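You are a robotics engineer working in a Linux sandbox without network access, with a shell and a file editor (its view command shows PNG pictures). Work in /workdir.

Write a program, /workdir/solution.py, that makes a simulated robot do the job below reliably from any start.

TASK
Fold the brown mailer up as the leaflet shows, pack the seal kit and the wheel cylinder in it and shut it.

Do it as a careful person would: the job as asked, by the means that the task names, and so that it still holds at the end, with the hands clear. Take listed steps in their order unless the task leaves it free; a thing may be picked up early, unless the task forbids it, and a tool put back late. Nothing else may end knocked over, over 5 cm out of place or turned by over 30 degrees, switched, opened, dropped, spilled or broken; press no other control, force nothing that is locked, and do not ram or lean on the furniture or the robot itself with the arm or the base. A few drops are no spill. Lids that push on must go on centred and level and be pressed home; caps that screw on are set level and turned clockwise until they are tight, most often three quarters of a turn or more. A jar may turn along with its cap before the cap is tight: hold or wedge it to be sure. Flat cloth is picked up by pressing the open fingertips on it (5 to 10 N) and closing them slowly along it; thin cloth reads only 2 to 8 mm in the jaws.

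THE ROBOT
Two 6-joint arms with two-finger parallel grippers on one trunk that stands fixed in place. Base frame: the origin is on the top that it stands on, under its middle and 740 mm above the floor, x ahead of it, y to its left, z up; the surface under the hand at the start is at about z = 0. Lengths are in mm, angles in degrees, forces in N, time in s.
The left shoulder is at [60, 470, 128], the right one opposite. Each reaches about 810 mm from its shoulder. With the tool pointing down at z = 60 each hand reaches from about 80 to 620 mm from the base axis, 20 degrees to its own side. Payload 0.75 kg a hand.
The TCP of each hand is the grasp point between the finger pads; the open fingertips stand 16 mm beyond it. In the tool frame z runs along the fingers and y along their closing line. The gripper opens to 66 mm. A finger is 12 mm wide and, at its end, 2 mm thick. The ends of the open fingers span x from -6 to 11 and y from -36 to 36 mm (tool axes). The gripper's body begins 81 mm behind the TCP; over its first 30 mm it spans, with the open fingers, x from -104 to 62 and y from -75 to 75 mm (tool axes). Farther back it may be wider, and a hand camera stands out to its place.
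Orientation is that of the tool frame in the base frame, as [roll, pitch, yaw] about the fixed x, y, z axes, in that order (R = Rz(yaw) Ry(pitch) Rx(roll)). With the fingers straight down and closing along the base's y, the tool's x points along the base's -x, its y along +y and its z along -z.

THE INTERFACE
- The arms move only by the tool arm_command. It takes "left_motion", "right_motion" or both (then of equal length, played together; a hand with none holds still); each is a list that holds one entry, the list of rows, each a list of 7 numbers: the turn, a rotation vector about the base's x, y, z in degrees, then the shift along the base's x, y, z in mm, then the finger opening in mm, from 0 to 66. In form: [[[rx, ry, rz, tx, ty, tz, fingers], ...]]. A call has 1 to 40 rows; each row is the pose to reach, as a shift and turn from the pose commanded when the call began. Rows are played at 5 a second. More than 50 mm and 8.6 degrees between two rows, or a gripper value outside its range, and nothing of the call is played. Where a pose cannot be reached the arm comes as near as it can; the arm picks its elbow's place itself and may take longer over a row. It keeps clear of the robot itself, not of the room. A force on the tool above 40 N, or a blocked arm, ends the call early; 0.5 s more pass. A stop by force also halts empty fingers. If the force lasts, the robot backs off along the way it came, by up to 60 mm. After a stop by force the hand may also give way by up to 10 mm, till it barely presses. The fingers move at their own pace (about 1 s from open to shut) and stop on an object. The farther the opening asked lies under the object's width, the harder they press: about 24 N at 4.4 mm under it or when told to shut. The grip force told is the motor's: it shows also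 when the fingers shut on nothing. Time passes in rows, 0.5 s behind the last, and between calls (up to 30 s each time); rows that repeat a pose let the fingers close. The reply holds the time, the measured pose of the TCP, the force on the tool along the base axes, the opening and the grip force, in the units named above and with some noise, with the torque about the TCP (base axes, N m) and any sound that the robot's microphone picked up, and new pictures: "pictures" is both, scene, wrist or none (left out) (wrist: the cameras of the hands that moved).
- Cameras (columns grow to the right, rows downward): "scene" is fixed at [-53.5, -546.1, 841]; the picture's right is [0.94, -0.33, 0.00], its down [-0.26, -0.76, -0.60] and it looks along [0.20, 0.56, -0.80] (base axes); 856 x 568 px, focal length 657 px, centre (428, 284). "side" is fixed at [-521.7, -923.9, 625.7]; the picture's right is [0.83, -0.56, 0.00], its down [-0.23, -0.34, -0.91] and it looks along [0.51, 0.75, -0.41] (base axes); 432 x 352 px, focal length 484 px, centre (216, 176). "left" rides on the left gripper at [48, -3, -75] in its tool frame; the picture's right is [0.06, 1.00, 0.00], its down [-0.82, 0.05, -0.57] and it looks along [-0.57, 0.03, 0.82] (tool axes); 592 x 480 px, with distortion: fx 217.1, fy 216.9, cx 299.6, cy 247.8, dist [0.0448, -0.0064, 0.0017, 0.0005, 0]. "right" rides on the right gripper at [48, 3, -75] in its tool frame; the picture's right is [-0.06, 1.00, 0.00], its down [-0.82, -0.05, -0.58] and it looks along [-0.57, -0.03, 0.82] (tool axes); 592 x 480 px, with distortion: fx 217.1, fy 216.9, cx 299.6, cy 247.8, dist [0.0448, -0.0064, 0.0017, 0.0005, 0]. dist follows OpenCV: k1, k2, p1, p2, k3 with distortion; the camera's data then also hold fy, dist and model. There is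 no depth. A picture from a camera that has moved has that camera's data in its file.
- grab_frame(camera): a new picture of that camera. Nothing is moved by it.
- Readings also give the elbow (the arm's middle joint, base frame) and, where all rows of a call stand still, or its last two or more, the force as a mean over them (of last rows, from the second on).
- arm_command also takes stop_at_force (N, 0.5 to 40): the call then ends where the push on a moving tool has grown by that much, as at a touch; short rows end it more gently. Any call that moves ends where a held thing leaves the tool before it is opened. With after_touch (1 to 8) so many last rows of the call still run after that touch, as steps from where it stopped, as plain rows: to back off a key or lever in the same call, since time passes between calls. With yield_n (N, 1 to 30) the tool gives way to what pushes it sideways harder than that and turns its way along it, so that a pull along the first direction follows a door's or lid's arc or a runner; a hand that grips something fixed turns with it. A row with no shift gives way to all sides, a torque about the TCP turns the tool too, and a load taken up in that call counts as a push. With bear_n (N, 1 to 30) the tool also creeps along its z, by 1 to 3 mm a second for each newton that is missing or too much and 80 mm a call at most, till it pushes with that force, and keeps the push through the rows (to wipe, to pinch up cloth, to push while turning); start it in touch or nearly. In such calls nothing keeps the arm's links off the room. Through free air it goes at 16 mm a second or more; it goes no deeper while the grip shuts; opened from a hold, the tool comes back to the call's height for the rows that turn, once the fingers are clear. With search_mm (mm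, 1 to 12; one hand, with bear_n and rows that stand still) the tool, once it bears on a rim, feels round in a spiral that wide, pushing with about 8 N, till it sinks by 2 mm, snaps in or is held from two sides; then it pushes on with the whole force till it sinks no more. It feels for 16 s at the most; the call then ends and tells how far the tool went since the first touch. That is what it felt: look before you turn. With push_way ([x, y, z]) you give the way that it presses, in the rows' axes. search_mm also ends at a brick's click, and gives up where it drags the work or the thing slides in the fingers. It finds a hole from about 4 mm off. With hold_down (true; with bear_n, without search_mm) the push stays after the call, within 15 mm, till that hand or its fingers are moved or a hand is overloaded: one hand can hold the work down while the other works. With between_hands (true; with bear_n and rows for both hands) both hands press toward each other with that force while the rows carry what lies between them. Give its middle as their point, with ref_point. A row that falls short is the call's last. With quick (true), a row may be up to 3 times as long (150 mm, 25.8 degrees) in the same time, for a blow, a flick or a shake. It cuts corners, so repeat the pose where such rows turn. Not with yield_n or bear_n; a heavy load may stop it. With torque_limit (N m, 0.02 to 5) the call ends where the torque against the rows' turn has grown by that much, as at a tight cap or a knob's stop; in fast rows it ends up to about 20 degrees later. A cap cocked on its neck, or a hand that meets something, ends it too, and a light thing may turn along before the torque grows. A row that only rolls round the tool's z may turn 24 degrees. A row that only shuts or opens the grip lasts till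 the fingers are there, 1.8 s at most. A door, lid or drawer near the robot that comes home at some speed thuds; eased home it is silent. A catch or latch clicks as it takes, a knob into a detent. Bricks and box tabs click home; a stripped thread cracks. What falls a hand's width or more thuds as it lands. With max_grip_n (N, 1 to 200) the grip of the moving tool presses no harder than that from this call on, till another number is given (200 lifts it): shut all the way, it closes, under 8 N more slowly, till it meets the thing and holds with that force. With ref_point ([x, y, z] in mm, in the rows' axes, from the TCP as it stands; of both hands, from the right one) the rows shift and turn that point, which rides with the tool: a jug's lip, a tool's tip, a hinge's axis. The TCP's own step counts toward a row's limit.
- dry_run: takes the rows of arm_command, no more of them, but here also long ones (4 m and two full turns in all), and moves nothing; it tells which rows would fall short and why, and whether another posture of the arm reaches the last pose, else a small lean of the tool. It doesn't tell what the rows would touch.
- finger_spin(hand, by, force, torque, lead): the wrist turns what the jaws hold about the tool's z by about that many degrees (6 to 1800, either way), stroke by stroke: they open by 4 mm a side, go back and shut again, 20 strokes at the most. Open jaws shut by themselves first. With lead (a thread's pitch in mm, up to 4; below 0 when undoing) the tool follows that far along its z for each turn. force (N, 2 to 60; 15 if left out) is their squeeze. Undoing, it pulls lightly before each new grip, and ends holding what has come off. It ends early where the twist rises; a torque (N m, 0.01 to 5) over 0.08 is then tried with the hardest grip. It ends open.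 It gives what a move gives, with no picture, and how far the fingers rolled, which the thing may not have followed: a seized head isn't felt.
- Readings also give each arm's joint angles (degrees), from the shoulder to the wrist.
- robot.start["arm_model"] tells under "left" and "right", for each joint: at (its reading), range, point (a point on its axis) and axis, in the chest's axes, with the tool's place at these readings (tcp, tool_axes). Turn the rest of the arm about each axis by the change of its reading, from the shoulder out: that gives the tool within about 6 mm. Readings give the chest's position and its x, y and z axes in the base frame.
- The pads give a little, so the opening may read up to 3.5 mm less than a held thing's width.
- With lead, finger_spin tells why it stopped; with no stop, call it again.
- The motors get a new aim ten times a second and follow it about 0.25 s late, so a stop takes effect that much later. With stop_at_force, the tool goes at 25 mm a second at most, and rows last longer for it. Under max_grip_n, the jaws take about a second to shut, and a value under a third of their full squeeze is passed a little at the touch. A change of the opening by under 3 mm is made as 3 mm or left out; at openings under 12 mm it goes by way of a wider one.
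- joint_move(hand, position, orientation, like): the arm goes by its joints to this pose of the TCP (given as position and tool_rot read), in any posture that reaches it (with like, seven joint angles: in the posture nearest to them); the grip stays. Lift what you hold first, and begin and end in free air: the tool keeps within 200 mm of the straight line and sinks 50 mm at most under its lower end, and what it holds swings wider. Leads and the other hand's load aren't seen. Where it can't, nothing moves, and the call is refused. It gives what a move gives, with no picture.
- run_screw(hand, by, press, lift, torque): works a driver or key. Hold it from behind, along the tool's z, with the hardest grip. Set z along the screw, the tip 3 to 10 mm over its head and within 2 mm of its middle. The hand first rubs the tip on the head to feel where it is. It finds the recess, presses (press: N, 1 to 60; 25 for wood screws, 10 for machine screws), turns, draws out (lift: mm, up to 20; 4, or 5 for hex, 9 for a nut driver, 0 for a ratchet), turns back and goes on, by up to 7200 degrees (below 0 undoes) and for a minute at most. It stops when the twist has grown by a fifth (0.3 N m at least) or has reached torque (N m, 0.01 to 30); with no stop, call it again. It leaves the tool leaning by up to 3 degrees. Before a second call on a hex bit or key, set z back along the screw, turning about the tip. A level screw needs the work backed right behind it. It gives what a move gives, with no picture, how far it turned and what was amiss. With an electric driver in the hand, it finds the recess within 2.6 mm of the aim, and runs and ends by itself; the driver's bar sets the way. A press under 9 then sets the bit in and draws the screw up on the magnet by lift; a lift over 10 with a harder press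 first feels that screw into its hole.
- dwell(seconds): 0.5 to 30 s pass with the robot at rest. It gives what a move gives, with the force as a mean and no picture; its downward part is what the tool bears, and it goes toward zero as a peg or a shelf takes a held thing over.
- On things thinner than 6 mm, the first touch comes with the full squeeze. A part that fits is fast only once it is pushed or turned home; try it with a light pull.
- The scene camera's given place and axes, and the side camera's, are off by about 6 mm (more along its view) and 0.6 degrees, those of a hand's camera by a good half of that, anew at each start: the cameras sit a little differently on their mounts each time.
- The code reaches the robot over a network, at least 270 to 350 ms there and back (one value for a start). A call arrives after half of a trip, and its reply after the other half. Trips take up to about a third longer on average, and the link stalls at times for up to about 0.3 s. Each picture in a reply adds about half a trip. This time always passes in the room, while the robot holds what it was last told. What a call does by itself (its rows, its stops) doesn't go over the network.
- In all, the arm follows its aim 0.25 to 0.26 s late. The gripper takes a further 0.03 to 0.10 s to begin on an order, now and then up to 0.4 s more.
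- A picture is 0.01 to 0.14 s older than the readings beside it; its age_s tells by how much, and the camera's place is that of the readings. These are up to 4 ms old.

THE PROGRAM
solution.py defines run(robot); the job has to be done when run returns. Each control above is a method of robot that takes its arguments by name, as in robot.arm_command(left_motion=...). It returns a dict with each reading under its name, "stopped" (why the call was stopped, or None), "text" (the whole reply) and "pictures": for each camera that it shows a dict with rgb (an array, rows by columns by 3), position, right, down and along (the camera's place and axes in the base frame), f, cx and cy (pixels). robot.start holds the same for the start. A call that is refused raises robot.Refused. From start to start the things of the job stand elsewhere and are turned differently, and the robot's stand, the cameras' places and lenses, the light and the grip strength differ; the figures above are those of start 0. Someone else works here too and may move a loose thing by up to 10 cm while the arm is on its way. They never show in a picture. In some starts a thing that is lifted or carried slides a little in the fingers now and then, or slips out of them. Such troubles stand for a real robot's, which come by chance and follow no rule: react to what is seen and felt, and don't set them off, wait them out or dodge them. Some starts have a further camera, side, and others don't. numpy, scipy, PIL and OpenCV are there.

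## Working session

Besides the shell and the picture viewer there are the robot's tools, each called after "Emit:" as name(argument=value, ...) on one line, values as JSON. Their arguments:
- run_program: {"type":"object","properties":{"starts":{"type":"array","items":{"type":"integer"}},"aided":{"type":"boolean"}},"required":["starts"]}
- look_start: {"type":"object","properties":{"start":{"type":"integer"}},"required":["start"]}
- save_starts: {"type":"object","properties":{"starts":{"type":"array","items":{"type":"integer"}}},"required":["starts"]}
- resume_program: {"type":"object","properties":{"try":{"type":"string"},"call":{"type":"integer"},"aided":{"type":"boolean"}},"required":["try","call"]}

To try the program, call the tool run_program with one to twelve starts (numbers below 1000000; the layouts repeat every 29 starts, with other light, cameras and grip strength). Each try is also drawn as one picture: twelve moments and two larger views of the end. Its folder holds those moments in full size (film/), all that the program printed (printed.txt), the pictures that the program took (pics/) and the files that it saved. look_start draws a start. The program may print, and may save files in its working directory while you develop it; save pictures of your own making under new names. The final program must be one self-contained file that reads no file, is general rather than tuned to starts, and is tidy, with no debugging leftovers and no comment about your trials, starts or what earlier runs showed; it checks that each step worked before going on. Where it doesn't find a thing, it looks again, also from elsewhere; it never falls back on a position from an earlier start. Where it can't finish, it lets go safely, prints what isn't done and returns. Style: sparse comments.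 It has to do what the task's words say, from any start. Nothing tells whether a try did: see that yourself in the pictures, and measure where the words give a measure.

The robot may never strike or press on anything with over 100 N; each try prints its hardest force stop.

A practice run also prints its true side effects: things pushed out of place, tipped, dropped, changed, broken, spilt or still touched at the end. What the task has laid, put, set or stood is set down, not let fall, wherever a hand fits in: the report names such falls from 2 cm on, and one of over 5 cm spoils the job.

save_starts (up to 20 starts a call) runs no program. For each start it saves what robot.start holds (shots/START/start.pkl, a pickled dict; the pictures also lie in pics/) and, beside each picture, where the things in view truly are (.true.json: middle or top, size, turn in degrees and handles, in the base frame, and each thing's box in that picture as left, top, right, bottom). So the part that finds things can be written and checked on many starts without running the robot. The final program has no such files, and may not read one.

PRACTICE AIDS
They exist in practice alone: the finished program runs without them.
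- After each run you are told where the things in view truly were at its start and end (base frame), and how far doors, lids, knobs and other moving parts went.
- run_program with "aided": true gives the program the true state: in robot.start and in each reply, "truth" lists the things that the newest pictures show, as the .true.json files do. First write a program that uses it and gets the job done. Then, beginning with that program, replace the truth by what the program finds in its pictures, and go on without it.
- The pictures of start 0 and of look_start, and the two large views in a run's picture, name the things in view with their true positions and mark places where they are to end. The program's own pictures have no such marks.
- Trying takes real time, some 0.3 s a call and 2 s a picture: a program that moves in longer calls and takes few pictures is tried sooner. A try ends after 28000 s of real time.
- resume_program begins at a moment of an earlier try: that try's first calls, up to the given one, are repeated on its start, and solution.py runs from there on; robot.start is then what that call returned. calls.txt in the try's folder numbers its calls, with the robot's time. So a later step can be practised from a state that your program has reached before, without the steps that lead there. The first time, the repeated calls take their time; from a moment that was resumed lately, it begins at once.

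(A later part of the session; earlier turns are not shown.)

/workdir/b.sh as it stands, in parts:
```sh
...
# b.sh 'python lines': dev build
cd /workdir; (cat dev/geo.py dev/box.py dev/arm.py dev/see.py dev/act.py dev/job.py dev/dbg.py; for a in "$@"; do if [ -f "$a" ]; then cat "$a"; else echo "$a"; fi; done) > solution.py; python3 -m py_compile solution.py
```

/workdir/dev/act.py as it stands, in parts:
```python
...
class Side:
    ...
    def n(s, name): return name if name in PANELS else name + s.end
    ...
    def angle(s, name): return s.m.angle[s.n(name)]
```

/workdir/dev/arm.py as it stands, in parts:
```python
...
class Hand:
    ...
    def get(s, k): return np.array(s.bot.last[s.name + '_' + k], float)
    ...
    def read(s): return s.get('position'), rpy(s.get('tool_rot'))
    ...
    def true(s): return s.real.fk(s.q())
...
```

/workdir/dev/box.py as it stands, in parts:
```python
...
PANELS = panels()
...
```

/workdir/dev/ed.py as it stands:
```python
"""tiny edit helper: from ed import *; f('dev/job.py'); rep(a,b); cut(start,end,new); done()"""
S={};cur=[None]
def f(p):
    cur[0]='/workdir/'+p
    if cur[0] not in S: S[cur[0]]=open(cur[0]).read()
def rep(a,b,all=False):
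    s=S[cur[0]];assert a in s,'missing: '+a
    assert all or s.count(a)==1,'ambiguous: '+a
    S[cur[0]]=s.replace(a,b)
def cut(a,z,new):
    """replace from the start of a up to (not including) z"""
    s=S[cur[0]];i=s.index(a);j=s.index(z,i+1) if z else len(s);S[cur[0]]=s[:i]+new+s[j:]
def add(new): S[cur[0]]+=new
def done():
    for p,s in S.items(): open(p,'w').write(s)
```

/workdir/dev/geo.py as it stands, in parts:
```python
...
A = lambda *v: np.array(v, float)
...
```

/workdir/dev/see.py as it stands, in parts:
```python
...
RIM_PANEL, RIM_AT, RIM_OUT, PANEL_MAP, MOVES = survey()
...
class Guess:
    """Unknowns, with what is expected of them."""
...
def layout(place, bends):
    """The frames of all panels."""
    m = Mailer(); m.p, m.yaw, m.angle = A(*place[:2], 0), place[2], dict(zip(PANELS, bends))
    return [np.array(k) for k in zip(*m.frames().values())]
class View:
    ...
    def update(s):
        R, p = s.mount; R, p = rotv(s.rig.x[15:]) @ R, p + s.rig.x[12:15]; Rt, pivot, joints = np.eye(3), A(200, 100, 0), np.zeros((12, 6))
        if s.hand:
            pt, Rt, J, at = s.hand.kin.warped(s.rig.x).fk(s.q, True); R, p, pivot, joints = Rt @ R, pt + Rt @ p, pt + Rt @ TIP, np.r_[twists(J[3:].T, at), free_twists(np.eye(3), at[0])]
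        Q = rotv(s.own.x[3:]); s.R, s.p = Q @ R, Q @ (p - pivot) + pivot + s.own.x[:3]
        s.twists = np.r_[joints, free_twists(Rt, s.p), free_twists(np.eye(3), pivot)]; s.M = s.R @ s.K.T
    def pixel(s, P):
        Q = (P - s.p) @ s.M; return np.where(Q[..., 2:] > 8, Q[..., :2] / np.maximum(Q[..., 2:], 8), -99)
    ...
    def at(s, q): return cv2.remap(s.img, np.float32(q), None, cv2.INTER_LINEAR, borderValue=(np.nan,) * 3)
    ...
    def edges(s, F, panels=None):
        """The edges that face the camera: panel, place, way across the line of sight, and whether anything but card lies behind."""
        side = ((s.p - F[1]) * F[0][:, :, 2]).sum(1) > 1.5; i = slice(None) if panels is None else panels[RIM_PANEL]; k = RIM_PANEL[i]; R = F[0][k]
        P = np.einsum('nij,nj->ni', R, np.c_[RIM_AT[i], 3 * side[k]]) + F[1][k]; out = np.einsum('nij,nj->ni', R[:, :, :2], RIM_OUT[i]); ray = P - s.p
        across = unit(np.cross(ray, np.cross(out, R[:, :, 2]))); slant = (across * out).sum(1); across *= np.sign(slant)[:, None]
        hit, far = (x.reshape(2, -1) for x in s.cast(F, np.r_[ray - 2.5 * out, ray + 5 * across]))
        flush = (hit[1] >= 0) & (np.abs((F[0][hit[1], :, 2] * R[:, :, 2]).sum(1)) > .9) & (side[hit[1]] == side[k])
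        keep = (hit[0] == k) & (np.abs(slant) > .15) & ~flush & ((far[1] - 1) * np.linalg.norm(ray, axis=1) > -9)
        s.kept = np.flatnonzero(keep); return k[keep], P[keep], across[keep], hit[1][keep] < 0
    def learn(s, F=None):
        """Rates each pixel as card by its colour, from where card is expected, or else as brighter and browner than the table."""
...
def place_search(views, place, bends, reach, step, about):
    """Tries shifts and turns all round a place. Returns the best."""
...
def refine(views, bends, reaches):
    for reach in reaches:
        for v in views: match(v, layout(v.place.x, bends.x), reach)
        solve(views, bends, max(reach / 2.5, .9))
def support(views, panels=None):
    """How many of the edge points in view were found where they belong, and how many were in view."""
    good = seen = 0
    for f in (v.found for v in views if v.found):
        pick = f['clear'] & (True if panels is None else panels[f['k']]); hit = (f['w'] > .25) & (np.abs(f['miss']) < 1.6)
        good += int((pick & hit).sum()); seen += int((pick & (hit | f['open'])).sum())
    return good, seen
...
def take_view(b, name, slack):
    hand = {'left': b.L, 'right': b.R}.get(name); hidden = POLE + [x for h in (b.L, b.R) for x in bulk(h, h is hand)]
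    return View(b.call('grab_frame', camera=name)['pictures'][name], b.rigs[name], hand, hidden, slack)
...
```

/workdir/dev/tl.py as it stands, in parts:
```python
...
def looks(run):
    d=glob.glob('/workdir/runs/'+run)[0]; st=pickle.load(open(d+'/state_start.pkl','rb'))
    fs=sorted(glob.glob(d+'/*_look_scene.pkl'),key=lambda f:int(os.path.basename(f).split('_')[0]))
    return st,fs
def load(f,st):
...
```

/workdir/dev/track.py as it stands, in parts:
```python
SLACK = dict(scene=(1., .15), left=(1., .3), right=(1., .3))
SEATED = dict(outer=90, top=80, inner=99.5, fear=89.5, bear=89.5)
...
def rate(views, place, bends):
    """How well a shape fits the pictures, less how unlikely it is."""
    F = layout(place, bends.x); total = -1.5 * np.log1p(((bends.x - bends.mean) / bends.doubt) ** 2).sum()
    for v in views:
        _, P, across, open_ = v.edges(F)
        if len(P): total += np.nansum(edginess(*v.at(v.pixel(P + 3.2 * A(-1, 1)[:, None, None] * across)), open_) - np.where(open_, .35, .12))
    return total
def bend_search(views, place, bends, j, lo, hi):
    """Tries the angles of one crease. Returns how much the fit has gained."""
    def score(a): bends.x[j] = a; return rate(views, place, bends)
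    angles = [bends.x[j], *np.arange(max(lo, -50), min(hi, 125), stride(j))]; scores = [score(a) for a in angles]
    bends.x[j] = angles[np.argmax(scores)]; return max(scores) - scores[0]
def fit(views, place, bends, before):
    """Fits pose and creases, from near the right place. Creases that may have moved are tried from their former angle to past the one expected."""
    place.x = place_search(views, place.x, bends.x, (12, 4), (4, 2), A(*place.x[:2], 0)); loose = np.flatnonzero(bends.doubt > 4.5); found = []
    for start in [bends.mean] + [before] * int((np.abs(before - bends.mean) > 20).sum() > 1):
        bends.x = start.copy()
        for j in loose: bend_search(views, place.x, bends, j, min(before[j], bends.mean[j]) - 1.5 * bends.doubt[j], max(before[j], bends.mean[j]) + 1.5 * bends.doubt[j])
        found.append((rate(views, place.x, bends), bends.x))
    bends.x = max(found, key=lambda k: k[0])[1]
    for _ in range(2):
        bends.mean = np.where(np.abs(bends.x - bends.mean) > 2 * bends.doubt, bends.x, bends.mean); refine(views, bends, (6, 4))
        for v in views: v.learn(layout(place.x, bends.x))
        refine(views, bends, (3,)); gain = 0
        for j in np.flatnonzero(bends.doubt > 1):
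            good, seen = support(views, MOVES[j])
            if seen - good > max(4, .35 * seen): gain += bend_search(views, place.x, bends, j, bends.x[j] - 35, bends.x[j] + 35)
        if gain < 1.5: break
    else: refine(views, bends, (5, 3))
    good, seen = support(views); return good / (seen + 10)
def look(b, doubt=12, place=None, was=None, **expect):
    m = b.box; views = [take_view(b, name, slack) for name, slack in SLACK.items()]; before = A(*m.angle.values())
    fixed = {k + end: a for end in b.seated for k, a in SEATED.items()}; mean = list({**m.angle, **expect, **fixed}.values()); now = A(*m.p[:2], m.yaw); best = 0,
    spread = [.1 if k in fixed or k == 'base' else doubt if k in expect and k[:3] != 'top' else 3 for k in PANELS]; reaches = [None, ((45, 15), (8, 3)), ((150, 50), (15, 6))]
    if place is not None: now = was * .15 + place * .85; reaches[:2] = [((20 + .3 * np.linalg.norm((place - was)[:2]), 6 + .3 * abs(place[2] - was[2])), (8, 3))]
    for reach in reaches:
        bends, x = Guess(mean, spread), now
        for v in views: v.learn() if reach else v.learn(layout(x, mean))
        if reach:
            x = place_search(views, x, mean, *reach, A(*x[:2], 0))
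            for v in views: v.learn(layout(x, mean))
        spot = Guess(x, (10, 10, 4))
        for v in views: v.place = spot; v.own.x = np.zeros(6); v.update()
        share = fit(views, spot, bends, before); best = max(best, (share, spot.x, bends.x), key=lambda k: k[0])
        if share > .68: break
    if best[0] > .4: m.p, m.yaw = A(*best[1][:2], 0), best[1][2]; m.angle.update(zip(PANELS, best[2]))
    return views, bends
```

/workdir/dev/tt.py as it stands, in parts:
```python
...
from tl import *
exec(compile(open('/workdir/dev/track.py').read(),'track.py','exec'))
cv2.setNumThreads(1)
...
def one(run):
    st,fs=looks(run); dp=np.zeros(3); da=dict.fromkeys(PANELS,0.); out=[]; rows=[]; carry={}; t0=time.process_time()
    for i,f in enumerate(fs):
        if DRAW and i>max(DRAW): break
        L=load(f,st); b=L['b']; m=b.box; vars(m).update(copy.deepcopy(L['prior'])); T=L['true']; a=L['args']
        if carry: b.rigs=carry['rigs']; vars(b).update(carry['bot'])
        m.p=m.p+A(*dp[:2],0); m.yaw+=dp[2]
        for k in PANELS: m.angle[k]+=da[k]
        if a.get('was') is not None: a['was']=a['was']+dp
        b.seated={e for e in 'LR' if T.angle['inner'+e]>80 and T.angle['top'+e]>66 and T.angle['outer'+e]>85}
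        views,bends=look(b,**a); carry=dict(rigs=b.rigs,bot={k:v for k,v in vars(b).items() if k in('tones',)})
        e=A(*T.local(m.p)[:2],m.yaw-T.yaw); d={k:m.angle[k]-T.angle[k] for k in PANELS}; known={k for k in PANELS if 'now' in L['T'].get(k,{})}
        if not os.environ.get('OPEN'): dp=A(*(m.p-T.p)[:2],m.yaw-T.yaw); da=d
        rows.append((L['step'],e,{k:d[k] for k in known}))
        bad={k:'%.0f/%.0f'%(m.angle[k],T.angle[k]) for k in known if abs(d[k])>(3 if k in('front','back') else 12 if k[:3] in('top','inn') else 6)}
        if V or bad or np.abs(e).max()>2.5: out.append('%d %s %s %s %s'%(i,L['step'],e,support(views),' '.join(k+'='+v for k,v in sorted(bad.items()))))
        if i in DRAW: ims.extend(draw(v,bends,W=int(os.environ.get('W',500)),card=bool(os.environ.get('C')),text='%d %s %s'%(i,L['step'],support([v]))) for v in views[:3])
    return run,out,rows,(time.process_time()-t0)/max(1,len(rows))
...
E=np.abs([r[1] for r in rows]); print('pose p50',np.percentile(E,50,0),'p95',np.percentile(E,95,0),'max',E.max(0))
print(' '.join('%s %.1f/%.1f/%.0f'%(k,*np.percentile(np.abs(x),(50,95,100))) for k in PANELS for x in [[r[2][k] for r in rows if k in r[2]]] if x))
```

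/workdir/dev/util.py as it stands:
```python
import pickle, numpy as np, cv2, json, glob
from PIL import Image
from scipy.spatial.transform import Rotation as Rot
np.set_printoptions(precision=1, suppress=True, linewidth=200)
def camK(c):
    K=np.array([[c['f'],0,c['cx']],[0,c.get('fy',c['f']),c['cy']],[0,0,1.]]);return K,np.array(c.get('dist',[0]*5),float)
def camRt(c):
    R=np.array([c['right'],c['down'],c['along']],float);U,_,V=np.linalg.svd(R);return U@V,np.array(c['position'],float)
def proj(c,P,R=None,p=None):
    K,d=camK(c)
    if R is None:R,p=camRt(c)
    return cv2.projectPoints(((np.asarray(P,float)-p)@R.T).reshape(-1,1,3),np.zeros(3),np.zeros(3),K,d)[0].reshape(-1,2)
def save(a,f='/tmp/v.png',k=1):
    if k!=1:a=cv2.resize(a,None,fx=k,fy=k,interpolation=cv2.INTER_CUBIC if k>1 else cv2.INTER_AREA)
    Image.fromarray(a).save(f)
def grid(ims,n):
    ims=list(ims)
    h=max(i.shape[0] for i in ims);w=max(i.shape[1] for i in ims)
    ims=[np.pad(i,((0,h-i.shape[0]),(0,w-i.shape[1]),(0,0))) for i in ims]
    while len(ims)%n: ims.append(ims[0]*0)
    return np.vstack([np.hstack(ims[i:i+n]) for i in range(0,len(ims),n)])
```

View /tmp/v.png

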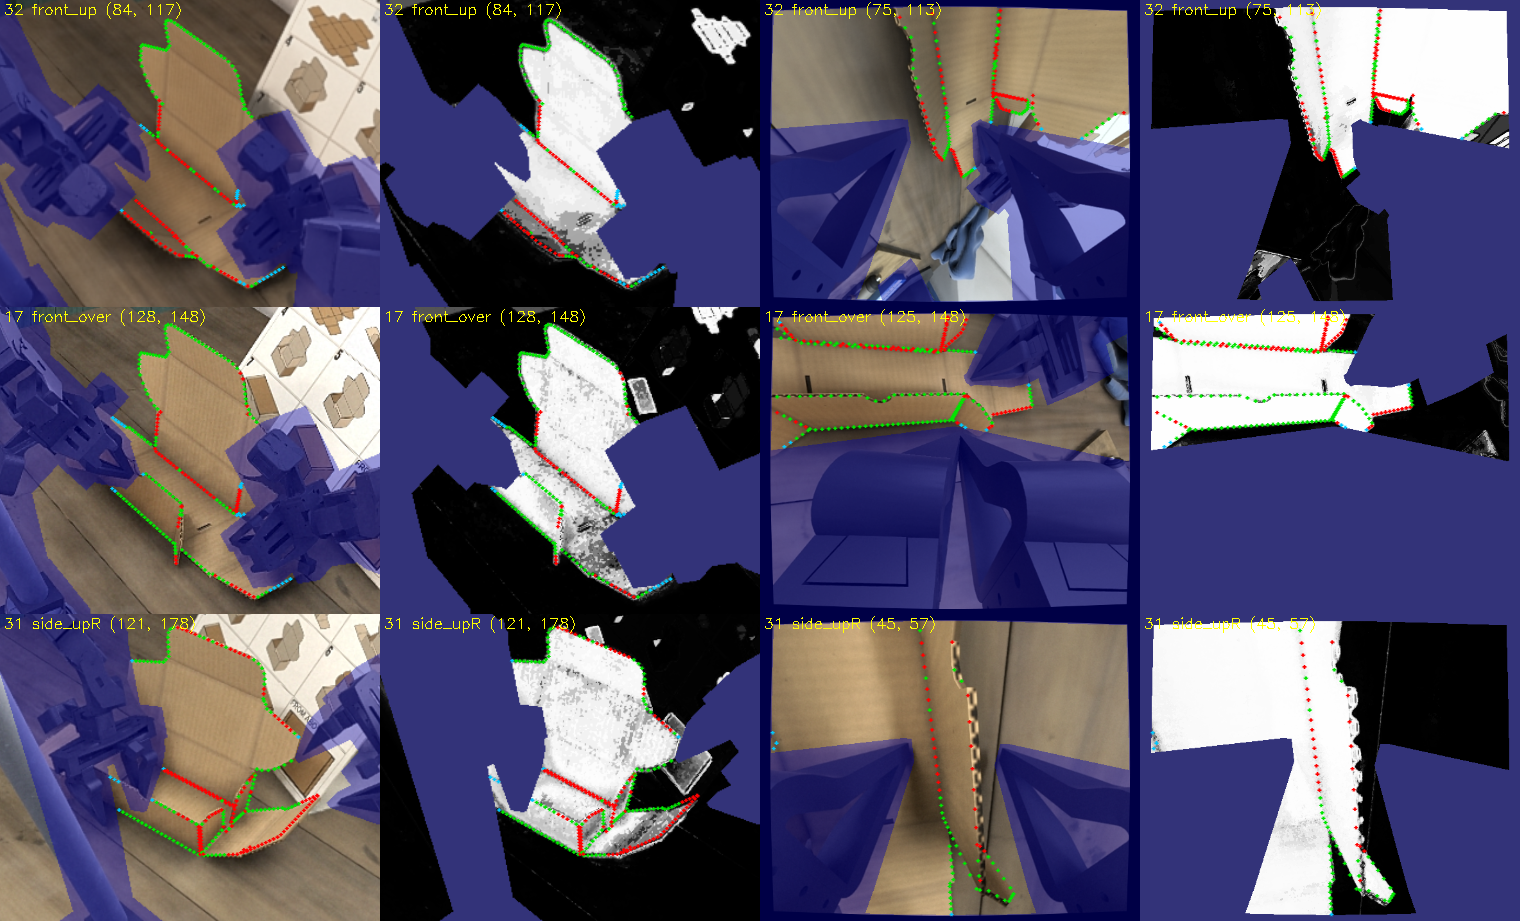

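```bash
cd /workdir/dev; python3 - <<'E'
from ed import *
f('dev/see.py')
rep("s.kept = np.flatnonzero(keep); ","")
f('dev/track.py')
cut("    F = layout(place, bends.x); total","def bend_search",'''    F = layout(place, bends.x); total = -3 * np.log1p(((bends.x - bends.mean) / bends.doubt) ** 2).sum()
    for v in views:
        _, P, across, open_ = v.edges(F)
        if not len(P): continue
        inner, outer, *line = v.at(v.pixel(P + A(-3.2, 3.2, -1.6, 0, 1.6)[:, None, None] * across))
        step = np.minimum(np.hypot(*(inner - outer)[:, :2].T) / .3, 1) * np.minimum(1, np.where(open_, 2 - 2 * outer[:, 2], 1))
        groove = np.clip((np.minimum(inner[:, 0], outer[:, 0]) - np.min(line, 0)[:, 0]) / .2, 0, 1) * ~open_
        total += np.nansum((.85 * step + .4 * groove) * np.minimum(1, 2 * inner[:, 2]) - np.where(open_, .38, .3))
    return total
''')
rep("def fit(views, place, bends, before):","def fit(views, place, bends, before, others):")
rep("for start in [bends.mean] + [before] * int((np.abs(before - bends.mean) > 20).sum() > 1):","for start in [bends.mean, *others] + [before] * int((np.abs(before - bends.mean) > 20).sum() > 1):")
rep("def look(b, doubt=12, place=None, was=None, **expect):","def look(b, doubt=12, place=None, was=None, others=(), **expect):")
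rep("share = fit(views, spot, bends, before)","share = fit(views, spot, bends, before, [A(*{**m.angle, **k}.values()) for k in others])")
f('dev/tt.py')
rep("        views,bends=look","        if L['step'][:9]=='side_over' and L['step'][-1] not in b.seated and a.get('inner'+L['step'][-1],0)>90: e=L['step'][-1]; a['doubt']=30; a['others']=[{'outer'+e:o,'top'+e:t,'inner'+e:i} for o,t,i in ((55,58,39),(44,34,82))]\n        if L['step']=='hold_left' and a.get('place') is not None: a['front']=86\n        views,bends=look")
rep("print(' '.join('%s %.1f/","""S={}
for r in rows: S.setdefault(r[0],[]).append([*r[1],r[2].get('front',np.nan),r[2].get('back',np.nan)])
if os.environ.get('B'): print('; '.join('%s %s'%(k,np.nanmedian(x,0)) for k,x in S.items()))
print(' '.join('%s %.1f/""")
done()
E
time B=1 N=7 python3 tt.py '080*' '079_start[1234]*' 2>&1 | grep -v Warn
```

```text
  if os.environ.get('B'): print('; '.join('%s %s'%(k,np.nanmedian(x,0)) for k,x in S.items()))
== 080_start1 40 looks, 0.62 s each, 11 flagged
   21 ear_b1R [-0.1 -2.8 -0.1] (252, 287) 
   30 side_overR [-0.9 -0.1 -0.3] (129, 140) innerR=13/43 topR=90/62
   31 side_overR [ 13.   40.2 -17.3] (43, 146) back=88/78 bearL=-39/-30 bearR=90/83 fearL=-38/10 fearR=86/94 front=87/81 innerR=13/39 outerR=67/49 topR=90/56
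   32 side_overR [ 2.5 -8.1 -2.3] (143, 233) bearL=-39/-30 fearL=-38/14 fearR=85/94 innerR=0/39 topR=89/59
   33 side_overR [-0.4 -0.  -0.1] (280, 321) bearL=-39/-30 fearL=-38/5 fearR=85/94 innerR=3/39 topR=91/58
   34 side_overR [-0.2 -0.   0.3] (317, 361) bearL=-36/-30 fearL=-37/5 innerR=4/39 topR=92/58
   35 side_overR [0.3 0.1 0.6] (272, 301) fearL=-37/5 innerR=4/39
== 080_start3 59 looks, 0.33 s each, 1 flagged
   23 front_over [-3.1  1.3  0.8] (285, 326) front=96/93
== 080_start40 60 looks, 0.30 s each, 1 flagged
   26 hold_left [0.6 1.1 1.3] (360, 389) front=89/86
== 080_start51 75 looks, 0.57 s each, 12 flagged
   4 turn1 [ 9.3  3.7 -0.5] (58, 177) outerR=15/-2
   5 turn1 [18.3 93.4 19.5] (40, 183) back=2/-2 outerR=15/-2
   6 turn1 [ 16.1 107.   26.5] (33, 190) bearR=-0/6 outerR=15/-2
   7 turn1 [ 13.3 108.4  27.5] (47, 186) bearR=-0/6 outerR=15/-2
   8 turn1 [-5.4  3.  -2.9] (83, 109) outerR=11/0
   35 ear_b1R [-2.4 -2.7 -0.8] (295, 303) 
   43 front_uprightR [-1.5 -2.1 -0.8] (197, 242) fearR=87/74
== 080_start58 57 looks, 0.40 s each, 4 flagged
   19 hold_left [-0.4 -0.2 -0.3] (373, 417) front=88/85
   21 ear_b1R [ 1.  -2.8 -0.4] (284, 310) 
   39 ear_fL [-0.8 -0.3  0.3] (273, 289) bearL=87/66
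   56 close [-0.1 -0.5 -0.3] (320, 338) wingR=89/95
== 080_start7 81 looks, 0.36 s each, 5 flagged
   32 front_up [-2.6 -0.6  0.2] (250, 262) 
   37 ear_b1R [-1.  -3.  -0.1] (290, 316) 
   73 ear_fL [-1.1 -0.5 -0.5] (286, 298) bearL=84/66
   76 side_overL [-1.2 -0.7 -0.2] (159, 204) innerL=43/81 outerL=108/52 topL=10/34
   79 side_overL [-1.   1.4 -0.1] (180, 202) innerL=43/81
== 079_start18 35 looks, 0.46 s each, 0 flagged
== 079_start24 40 looks, 0.31 s each, 11 flagged
   27 front_over [-2.9 -0.7  0.4] (185, 221) front=43/93
   28 hold_left [-2.  -0.6 -0.1] (289, 356) fearL=-8/-38 fearR=-25/-38 front=58/93
   29 hold_left [-0.8 -0.6 -0.1] (268, 301) fearL=-5/-38
   30 hold_left [-0.7 -0.7 -0.1] (266, 290) fearL=-4/-38
   31 hold_left [-0.9 -0.7 -0.6] (274, 292) fearL=-4/-38
   32 ear_b1R [-1.1 -0.7 -0.5] (229, 246) fearL=-3/-38
   33 ear_b1R [-0.8  0.2 -0.5] (291, 315) fearL=-4/-38
== 079_start3 34 looks, 0.37 s each, 1 flagged
   22 front_up [-2.6  1.4  0.6] (229, 254) 
== 079_start40 35 looks, 0.35 s each, 1 flagged
   26 hold_left [0.1 1.3 0.3] (363, 386) front=89/86
== 079_start43 36 looks, 0.36 s each, 2 flagged
   19 turn2 [ 0.3 -0.4  0.3] (351, 395) tuck=20/14
   24 front_up [-2.8  0.5  0.7] (181, 194) 
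pose p50 [0.5 0.6 0.4] p95 [2.1 1.9 0.9] max [ 18.3 108.4  27.5]
turn1 [ 0.2  0.3 -0.1 -0.  -0.2]; flips [ 0.  -0.  -0.   0.3  0. ]; back_up [ 0.5 -0.1  0.1 -0.8 -0. ]; back_over [-0.3  0.2  0.4 -0.6 -0.3]; turn2 [-0.3 -0.1  0.2 -0.7  0.2]; front_up [-0.8 -0.3  0.2 -0.3 -0.7]; front_over [-1.1  0.2  0.   0.3 -1.1]; hold_left [-0.6 -0.6 -0.1  1.7 -0.1]; ear_b1R [-0.2 -0.6 -0.1  1.6 -0.3]; ear_b2R [-0.1  0.5  0.1  1.5  0.3]; ear_fR [-0.8  0.  -0.3 -0.5  0.9]; side_upR [-0.4  0.4  0.1 -0.4  0.5]; front_uprightR [-0.6 -0.4 -0.4  0.   1.4]; back_uprightR [-0.7 -0.1 -0.1  0.8  0.6]; side_overR [-0.2 -0.1 -0.2  0.3  0.3]; lid_backR [-0.2 -0.   0.1  0.8  0.2]; cross [-0.2 -0.7 -0.  -0.3  0. ]; flip_left [ 0.1  1.1  0.4  1.4 -0.2]; hold_right [-1.6 -0.8 -0.4  1.5 -0.4]; ear_b1L [-1.  -0.4 -0.1  2.   nan]; ear_b2L [-1.  -1.1 -0.2  1.8  nan]; ear_fL [-1.1 -0.5  0.2  1.9  nan]; side_upL [-0.8 -0.5 -0.   0.   0.2]; side_overL [-1.2 -0.2 -0.2  0.1  0.3]; leave [-1.2 -0.9 -0.7  2.1  0.3]; pack [-1.1 -0.9 -0.5  1.1  0.6]; wingR [-1.  -0.7 -0.3  2.5  0.7]; wingL [-1.  -1.8 -0.3  0.3  0.6]; tuck_down [-0.  -0.7 -0.2  2.3  0.1]; close [-0.1 -0.5 -0.3  1.8  0.4]
front 0.6/2.5/51 back 0.3/1.5/10 lid 0.5/2.1/3 tuck 0.5/3.0/6 fearL 0.6/33.9/52 bearL 0.5/2.6/21 wingL 0.5/2.1/5 outerL 0.4/1.3/56 topL 0.7/4.6/24 innerL 0.7/6.1/38 fearR 0.4/3.1/13 bearR 0.4/2.9/7 wingR 0.6/2.6/6 outerR 0.4/1.1/17 topR 0.3/6.3/34 innerR 0.5/5.5/39
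real	1m56.670s
user	3m41.203s
sys	0m2.241s
```

```bash
cd /workdir/dev; cat > x6.py <<'E'
from tl import *
exec(compile(open('/workdir/dev/track.py').read(),'track.py','exec'))
run,i,k=sys.argv[1:4]; st,fs=looks(run); L=load(fs[int(i)],st); T=L['true']; j=list(PANELS).index(k)
views=[take_view(L['b'],c,SLACK[c]) for c in SLACK]; x=A(*T.p[:2],T.yaw); bends=Guess(list(T.angle.values()),1e3)
for v in views: v.learn(layout(x,bends.x))
for dx in (0,-3):
  print('dx',dx)
  for v in views:
    r=[]
    for a in range(30,110,4): bends.x[j]=a; r.append(rate([v],x+(dx,0,0),bends))
    print(np.round(r).astype(int))
E
python3 x6.py 079_start24 27 front;  W=500 I=27 python3 tt.py 079_start24
```

```text
dx 0
[ 6  7  9 11 13 14 17 20 17 20 20 20 21 22 22 22 22 21 21 22]
[45 47 51 36 36 38 35 33 30 30 44 46 36 48 51 71 83 74 64 59]
[13 12 12 12 12 13 13 13 13 13 13 12 13 13 13 13 13 13 13 13]
dx -3
[-4 -4 -3 -2  1  3  5  8  7 11 11 11 11 12 12 12 12 12 12 12]
[44 44 47 36 27 27 24 22 19 24 44 47 37 51 52 56 82 85 76 70]
[12 11 12 12 12 12 12 12 12 12 12 12 12 13 13 13 13 13 13 13]
== 079_start24 28 looks, 0.34 s each, 1 flagged
   27 front_over [-2.9 -0.7  0.4] (185, 221) front=43/93
pose p50 [0.3 0.3 0.2] p95 [1.4 1.1 0.4] max [2.9 1.3 0.5]
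front 0.5/8.4/51 back 0.3/0.9/1 lid 0.5/2.2/3 tuck 0.6/2.4/2 fearL 0.8/1.9/2 bearL 0.8/1.6/2 wingL 0.6/1.2/1 outerL 0.2/0.5/1 topL 0.1/0.2/0 innerL 0.2/0.2/0 fearR 0.3/0.9/2 bearR 0.3/1.2/2 wingR 0.5/1.8/2 outerR 0.4/0.8/1 topR 0.3/0.7/1 innerR 0.4/1.0/1
```

View /tmp/v.png

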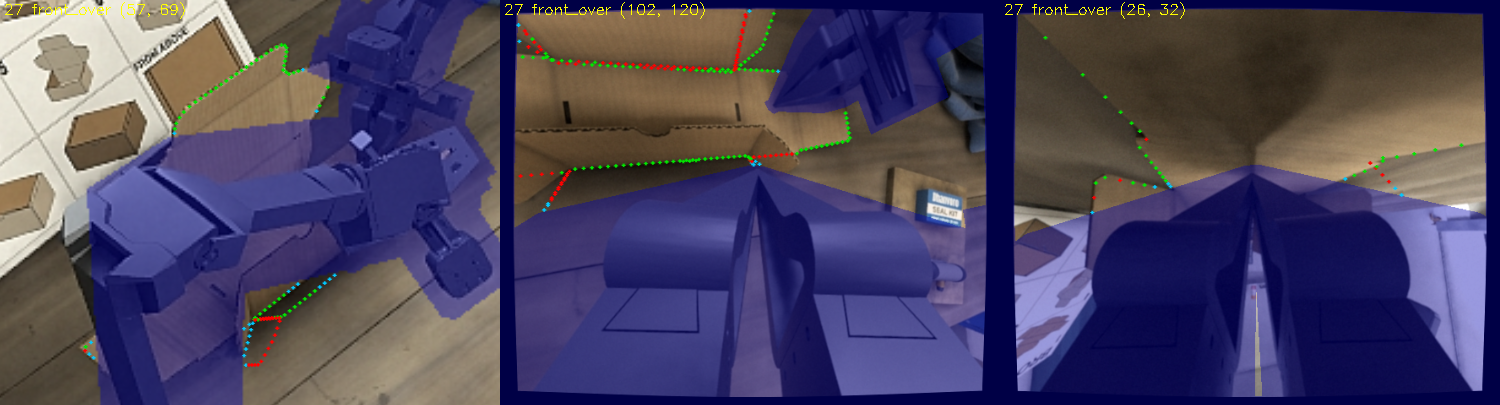

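```bash
cd /workdir/dev; sed -i 's/^    bends.x = max(found, key/    if os.environ.get("D"): print(place.mean, place.x, [(round(r), x[loose]) for r, x in found], bends.mean[loose])\n&/' track.py; D=1 I=27 python3 tt.py 079_start24 | tail -7 | cut -c1-250
```

```text
[262.6 154.5  10.9] [262.6 158.5  10.9] [(103, array([], dtype=float64))] []
[262.6 157.3  11.1] [274.6 161.3   7.1] [(58, array([36.3]))] [48.]
[279.4 164.5   4.7] [291.4 160.5   0.7] [(89, array([ 38.6, -38. , -36. ])), (88, array([ 38.6, -36. , -36. ]))] [ 93. -38. -38.]
== 079_start24 28 looks, 0.29 s each, 1 flagged
   27 front_over [-2.9 -0.7  0.4] (185, 221) front=43/93
pose p50 [0.3 0.3 0.2] p95 [1.4 1.1 0.4] max [2.9 1.3 0.5]
front 0.5/8.4/51 back 0.3/0.9/1 lid 0.5/2.2/3 tuck 0.6/2.4/2 fearL 0.8/1.9/2 bearL 0.8/1.6/2 wingL 0.6/1.2/1 outerL 0.2/0.5/1 topL 0.1/0.2/0 innerL 0.2/0.2/0 fearR 0.3/0.9/2 bearR 0.3/1.2/2 wingR 0.5/1.8/2 outerR 0.4/0.8/1 topR 0.3/0.7/1 innerR 0.4/1
```

```bash
cd /workdir/dev; python3 - <<'E'
from ed import *
f('dev/track.py')
cut("def fit(",None,'''def fit(views, x, bends, before):
    """Fits pose and creases, from near the right place. Creases that may have moved are tried from their former angle to past the one expected."""
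    for reach, step in (((28, 9), (7, 3)), ((6, 3), (3, 1.5))): x = place_search(views, x, bends.x, reach, step, A(*x[:2], 0))
    for v in views: v.learn(layout(x, bends.x))
    for j in np.flatnonzero(bends.doubt > 4.5): bend_search(views, x, bends, j, min(before[j], bends.x[j]) - 1.5 * bends.doubt[j], max(before[j], bends.x[j]) + 1.5 * bends.doubt[j])
    place, mean = Guess(x, (8, 8, 3)), bends.mean
    for v in views: v.place = place
    for _ in range(2):
        bends.mean = np.where(np.abs(bends.x - mean) > 2 * bends.doubt, bends.x, mean); refine(views, bends, (6, 4))
        for v in views: v.learn(layout(place.x, bends.x))
        refine(views, bends, (3,)); gain = 0
        for j in np.flatnonzero(bends.doubt > 1):
            good, seen = support(views, MOVES[j])
            if seen - good > max(4, .35 * seen): gain += bend_search(views, place.x, bends, j, bends.x[j] - 35, bends.x[j] + 35)
        if gain < 1.5: break
    else: refine(views, bends, (5, 3))
    good, seen = support(views); bends.mean = mean
    return rate(views, place.x, bends), good / (seen + 10), place.x, bends.x
def look(b, doubt=12, place=None, was=None, others=(), **expect):
    m = b.box; views = [take_view(b, name, slack) for name, slack in SLACK.items()]; before = A(*m.angle.values())
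    fixed = {k + end: a for end in b.seated for k, a in SEATED.items()}; now = A(*m.p[:2], m.yaw); found = []
    shapes = [A(*{**m.angle, **expect, **k, **fixed}.values()) for k in ({}, *others)]
    spread = [.1 if k in fixed or k == 'base' else doubt if k in expect and k[:3] != 'top' else 3 for k in PANELS]; reaches = [None, ((60, 21), (10, 3)), ((150, 50), (15, 6))]
    if place is not None: now = was * .15 + place * .85; reaches[0] = (20 + .3 * np.linalg.norm((place - was)[:2]), 6 + .3 * abs(place[2] - was[2])), (8, 3)
    for reach in reaches:
        for k, shape in enumerate(shapes):
            for v in views: v.own.x = np.zeros(6); v.update(); v.learn(None if reach else layout(now, shape))
            x = place_search(views, now, shape, *reach, A(*now[:2], 0)) if reach else now
            bends = Guess(shape, spread); score, *rest = fit(views, x, bends, shape if k else before); found.append((score - 3 * (k > 0), *rest))
        _, share, x, angles = max(found, key=lambda k: k[0])
        if share > .68: break
    if share > .4: m.p, m.yaw = A(*x[:2], 0), x[2]; m.angle.update(zip(PANELS, angles))
    return views, bends
''')
f('dev/tt.py')
rep("a['doubt']=30; ","")
done()
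E
time N=8 python3 tt.py '080*' '079_start[1234]*' 2>&1 | grep -v Warn
```

```text
== 080_start1 40 looks, 0.55 s each, 11 flagged
   21 ear_b1R [-0.1 -3.  -0. ] (260, 288) 
   30 side_overR [-1.   0.2 -0.4] (128, 140) innerR=13/43 topR=90/62
   31 side_overR [ 13.1  40.5 -17.4] (42, 144) back=88/78 bearL=-39/-30 bearR=90/83 fearL=-39/10 fearR=85/94 front=87/81 innerR=13/39 outerR=66/49 topR=90/56
   32 side_overR [-0.  -6.  -0.4] (189, 251) back=84/80 bearL=-39/-30 fearL=-38/14 fearR=85/94 innerR=58/39 topR=89/59
   33 side_overR [-0.3  0.1 -0.1] (261, 314) bearL=-39/-30 fearL=-38/5 fearR=84/94 innerR=58/39 topR=90/58
   34 side_overR [-0.3  0.3  0.3] (319, 375) bearL=-36/-30 fearL=-38/5 fearR=84/94 innerR=58/39 topR=90/58
   35 side_overR [0.8 0.5 0.6] (267, 315) bearL=-36/-30 fearL=-38/5 fearR=85/94 innerR=57/39
   36 side_overR [0.9 0.4 0.6] (278, 328) fearL=-38/5 fearR=84/94 innerR=58/39 topR=92/58
== 080_start3 59 looks, 0.37 s each, 1 flagged
   23 front_over [-3.2  1.3  0.8] (290, 329) front=96/93
== 080_start40 60 looks, 0.37 s each, 1 flagged
   26 hold_left [0.6 1.1 1.3] (360, 389) front=89/86
== 080_start51 75 looks, 0.63 s each, 15 flagged
   4 turn1 [-9.9 17.4  8.1] (94, 191) 
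   5 turn1 [-4.4 99.8 28.1] (49, 210) 
   6 turn1 [ -7.2 110.6  35.1] (37, 195) bearR=-0/6
   7 turn1 [-10.1 111.5  36.1] (30, 190) bearR=-0/6
   31 hold_left [-1.3 -0.7 -0.6] (351, 369) front=88/85
   35 ear_b1R [-2.4 -2.6 -0.8] (294, 302) 
   41 side_upR [-1.5  0.2 -0.8] (339, 394) outerR=31/38
   43 front_uprightR [-1.5 -2.  -0.8] (211, 239) fearR=87/74
== 080_start58 57 looks, 0.43 s each, 2 flagged
   39 ear_fL [-0.8 -0.4  0.3] (274, 290) bearL=87/66
   56 close [-0.2 -0.5 -0.3] (319, 337) wingR=89/95
== 080_start7 81 looks, 0.41 s each, 9 flagged
   32 front_up [-2.6 -0.6  0.2] (252, 264) 
   43 front_uprightR [-0.7 -0.3 -0.7] (213, 251) outerR=28/35
   44 front_uprightR [-0.6 -0.3 -0.5] (168, 196) outerR=28/35
   73 ear_fL [-1.1 -0.4 -0.6] (288, 301) bearL=84/66
   76 side_overL [-1.1 -0.3 -0.4] (162, 202) innerL=55/81 outerL=107/52 topL=9/34
   77 side_overL [-1.3 -0.  -0.6] (165, 192) innerL=66/81 topL=13/34
   78 side_overL [-1.1 -1.3 -0.1] (236, 245) fearL=96/90 innerL=102/80 topL=14/36
   79 side_overL [-0.8 -0.1 -0.1] (159, 203) innerL=19/81 outerL=67/45 topL=10/36
== 079_start18 35 looks, 0.48 s each, 0 flagged
== 079_start24 40 looks, 0.34 s each, 2 flagged
   28 hold_left [-1.   0.1 -0.3] (343, 358) front=97/93
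   31 hold_left [-0.8 -0.5 -0.6] (285, 311) front=89/85
== 079_start3 34 looks, 0.42 s each, 1 flagged
   22 front_up [-2.6  1.5  0.6] (231, 254) 
== 079_start40 35 looks, 0.37 s each, 1 flagged
   26 hold_left [0.  1.3 0.3] (361, 385) front=89/86
== 079_start43 36 looks, 0.40 s each, 1 flagged
   24 front_up [-2.9  0.2  0.8] (180, 191) 
pose p50 [0.5 0.5 0.4] p95 [2.  1.9 0.9] max [ 13.1 111.5  36.1]
front 0.6/2.6/6 back 0.3/1.5/10 lid 0.5/2.0/4 tuck 0.5/2.6/4 fearL 0.6/3.6/52 bearL 0.5/2.6/21 wingL 0.4/2.2/5 outerL 0.3/1.4/56 topL 0.7/4.6/26 innerL 0.8/5.7/62 fearR 0.4/3.5/13 bearR 0.4/2.8/7 wingR 0.6/2.2/6 outerR 0.4/1.1/17 topR 0.4/6.4/47 innerR 0.5/6.4/48
real	2m9.831s
user	4m1.302s
sys	0m2.105s
```

```bash
cd /workdir/dev; sed -i "s/a.get('inner'+L\['step'\]\[-1\],0)>90/a.get('inner'+L['step'][-1],0)>=90/" tt.py; OPEN=1 N=30 python3 tt.py '080_start1' 080_start7 2>&1 | grep side_over; W=400 I=76,79 OPEN=1 python3 tt.py 080_start7 >/dev/null
```

```text
   30 side_overR [0.4 4.  0.2] (134, 150) fearR=99/89 outerR=58/66
   31 side_overR [ 13.9  39.9 -17. ] (33, 133) back=88/78 bearL=-38/-30 fearL=-38/10 front=88/81 outerR=66/49
   32 side_overR [-0.5 -7.6 -0.7] (209, 283) back=77/80
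   38 side_overR [ 0.3 -0.4 -0.2] (170, 200) innerR=72/42 topR=13/59
   39 side_overR [-2.4 -6.3  0.5] (203, 229) 
   75 side_overL [-0.6 -0.4 -0.7] (231, 256) bearL=66/88
   76 side_overL [-1.2 -0.6 -0.2] (167, 215) outerL=108/52 topL=8/34
   77 side_overL [-1.4  0.2 -0.5] (198, 213) innerL=103/81 topL=12/34
   79 side_overL [-0.9 -0.7  0. ] (209, 222) innerL=104/81 topL=11/36
```

View /tmp/v.png

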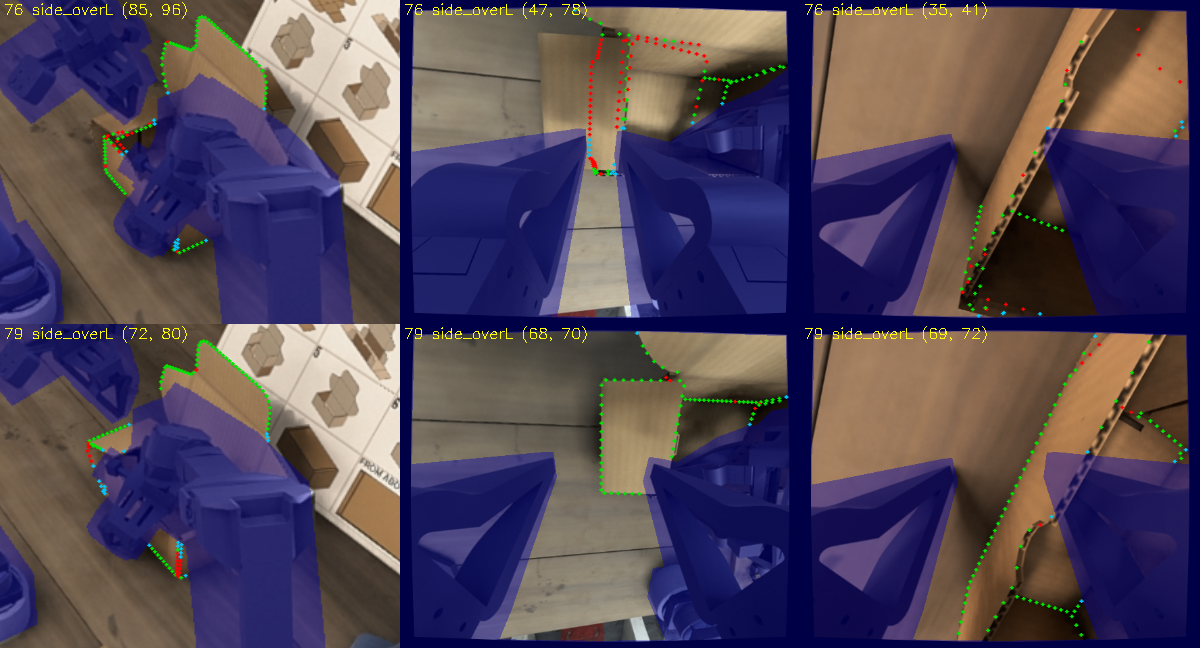

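```bash
cd /workdir; ls runs/080_start58 runs/080_start51 | grep -E "goods|high|above|lifted|down_right" | tr '\n' ' '; ./v.py @080_start58 w=480 n=3 goods_right high above lifted; python3 - <<'E'
import json,glob
for k in range(29):
    T={t['name']:t for f in glob.glob(f'/workdir/shots/{k}/pics/*.true.json') for t in json.load(open(f))['things']}
    if k==0: print([ (n,t) for n,t in T.items() if 'mailer' not in n])
    print(k,*[(n[:4],[int(x) for x in T[n]['centre']],int(T[n]['yaw']),[int(x) for x in T[n]['size']]) for n in T if 'mailer' not in n and 'leaflet' not in n])
E
```

```text
675_goods_right.pkl 676_goods_scene.pkl 677_goods_right.pkl 678_goods_scene.pkl 679_goods_right.pkl 680_goods_scene.pkl 682_high_right.pkl 685_above_right.pkl 690_lifted_right.pkl 703_down_right.pkl 709_goods_right.pkl 710_goods_scene.pkl 712_high_right.pkl 717_above_right.pkl 722_lifted_right.pkl 735_down_right.pkl 523_goods_right.pkl 524_goods_scene.pkl 525_goods_right.pkl 526_goods_scene.pkl 527_goods_right.pkl 528_goods_scene.pkl 530_high_right.pkl 533_above_right.pkl 537_lifted_right.pkl 550_down_right.pkl 556_goods_right.pkl 557_goods_scene.pkl 559_high_right.pkl 562_above_right.pkl 567_lifted_right.pkl 579_down_right.pkl [('seal kit', {'name': 'seal kit', 'centre': [77.0, -302.0, 20.0], 'size': [72.0, 46.0, 16.0], 'yaw': 164.0, 'tilt': 0, 'foot_top_z': [12.0, 28.0]}), ('wheel cylinder', {'name': 'wheel cylinder', 'centre': [104.0, -210.0, 25.0], 'size': [86.0, 42.0, 26.0], 'yaw': 164.0, 'tilt': 0, 'foot_top_z': [12.0, 38.0]}), ('blue shorts', {'name': 'blue shorts', 'centre': [345.0, -374.0, 33.0], 'corners': [[224.0, -339.0, 1.0], [371.0, -495.0, 1.0], [480.0, -389.0, 7.0], [407.0, -256.0, 10.0]], 'top_z': 123.0, 'own_corners': [[337.0, -426.0, 1.0], [454.0, -421.0, 1.0], [468.0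, -313.0, 3.0], [319.0, -286.0, 3.0]], 'lies_open': 0.18, 'neck': [424.0, -358.0, 1.0], 'box': [-12, 161, 24, 239]}), ('box leaflet', {'name': 'box leaflet', 'centre': [577.0, 127.0, 133.0], 'size': [420.0, 193.0, 265.0], 'yaw': -96.0, 'tilt': 0, 'foot_top_z': [0.0, 265.0], 'box': [117, 225, 513, 504]})]Traceback (most recent call last):
  File "<stdin>", line 5, in <module>
KeyError: 'yaw'
```

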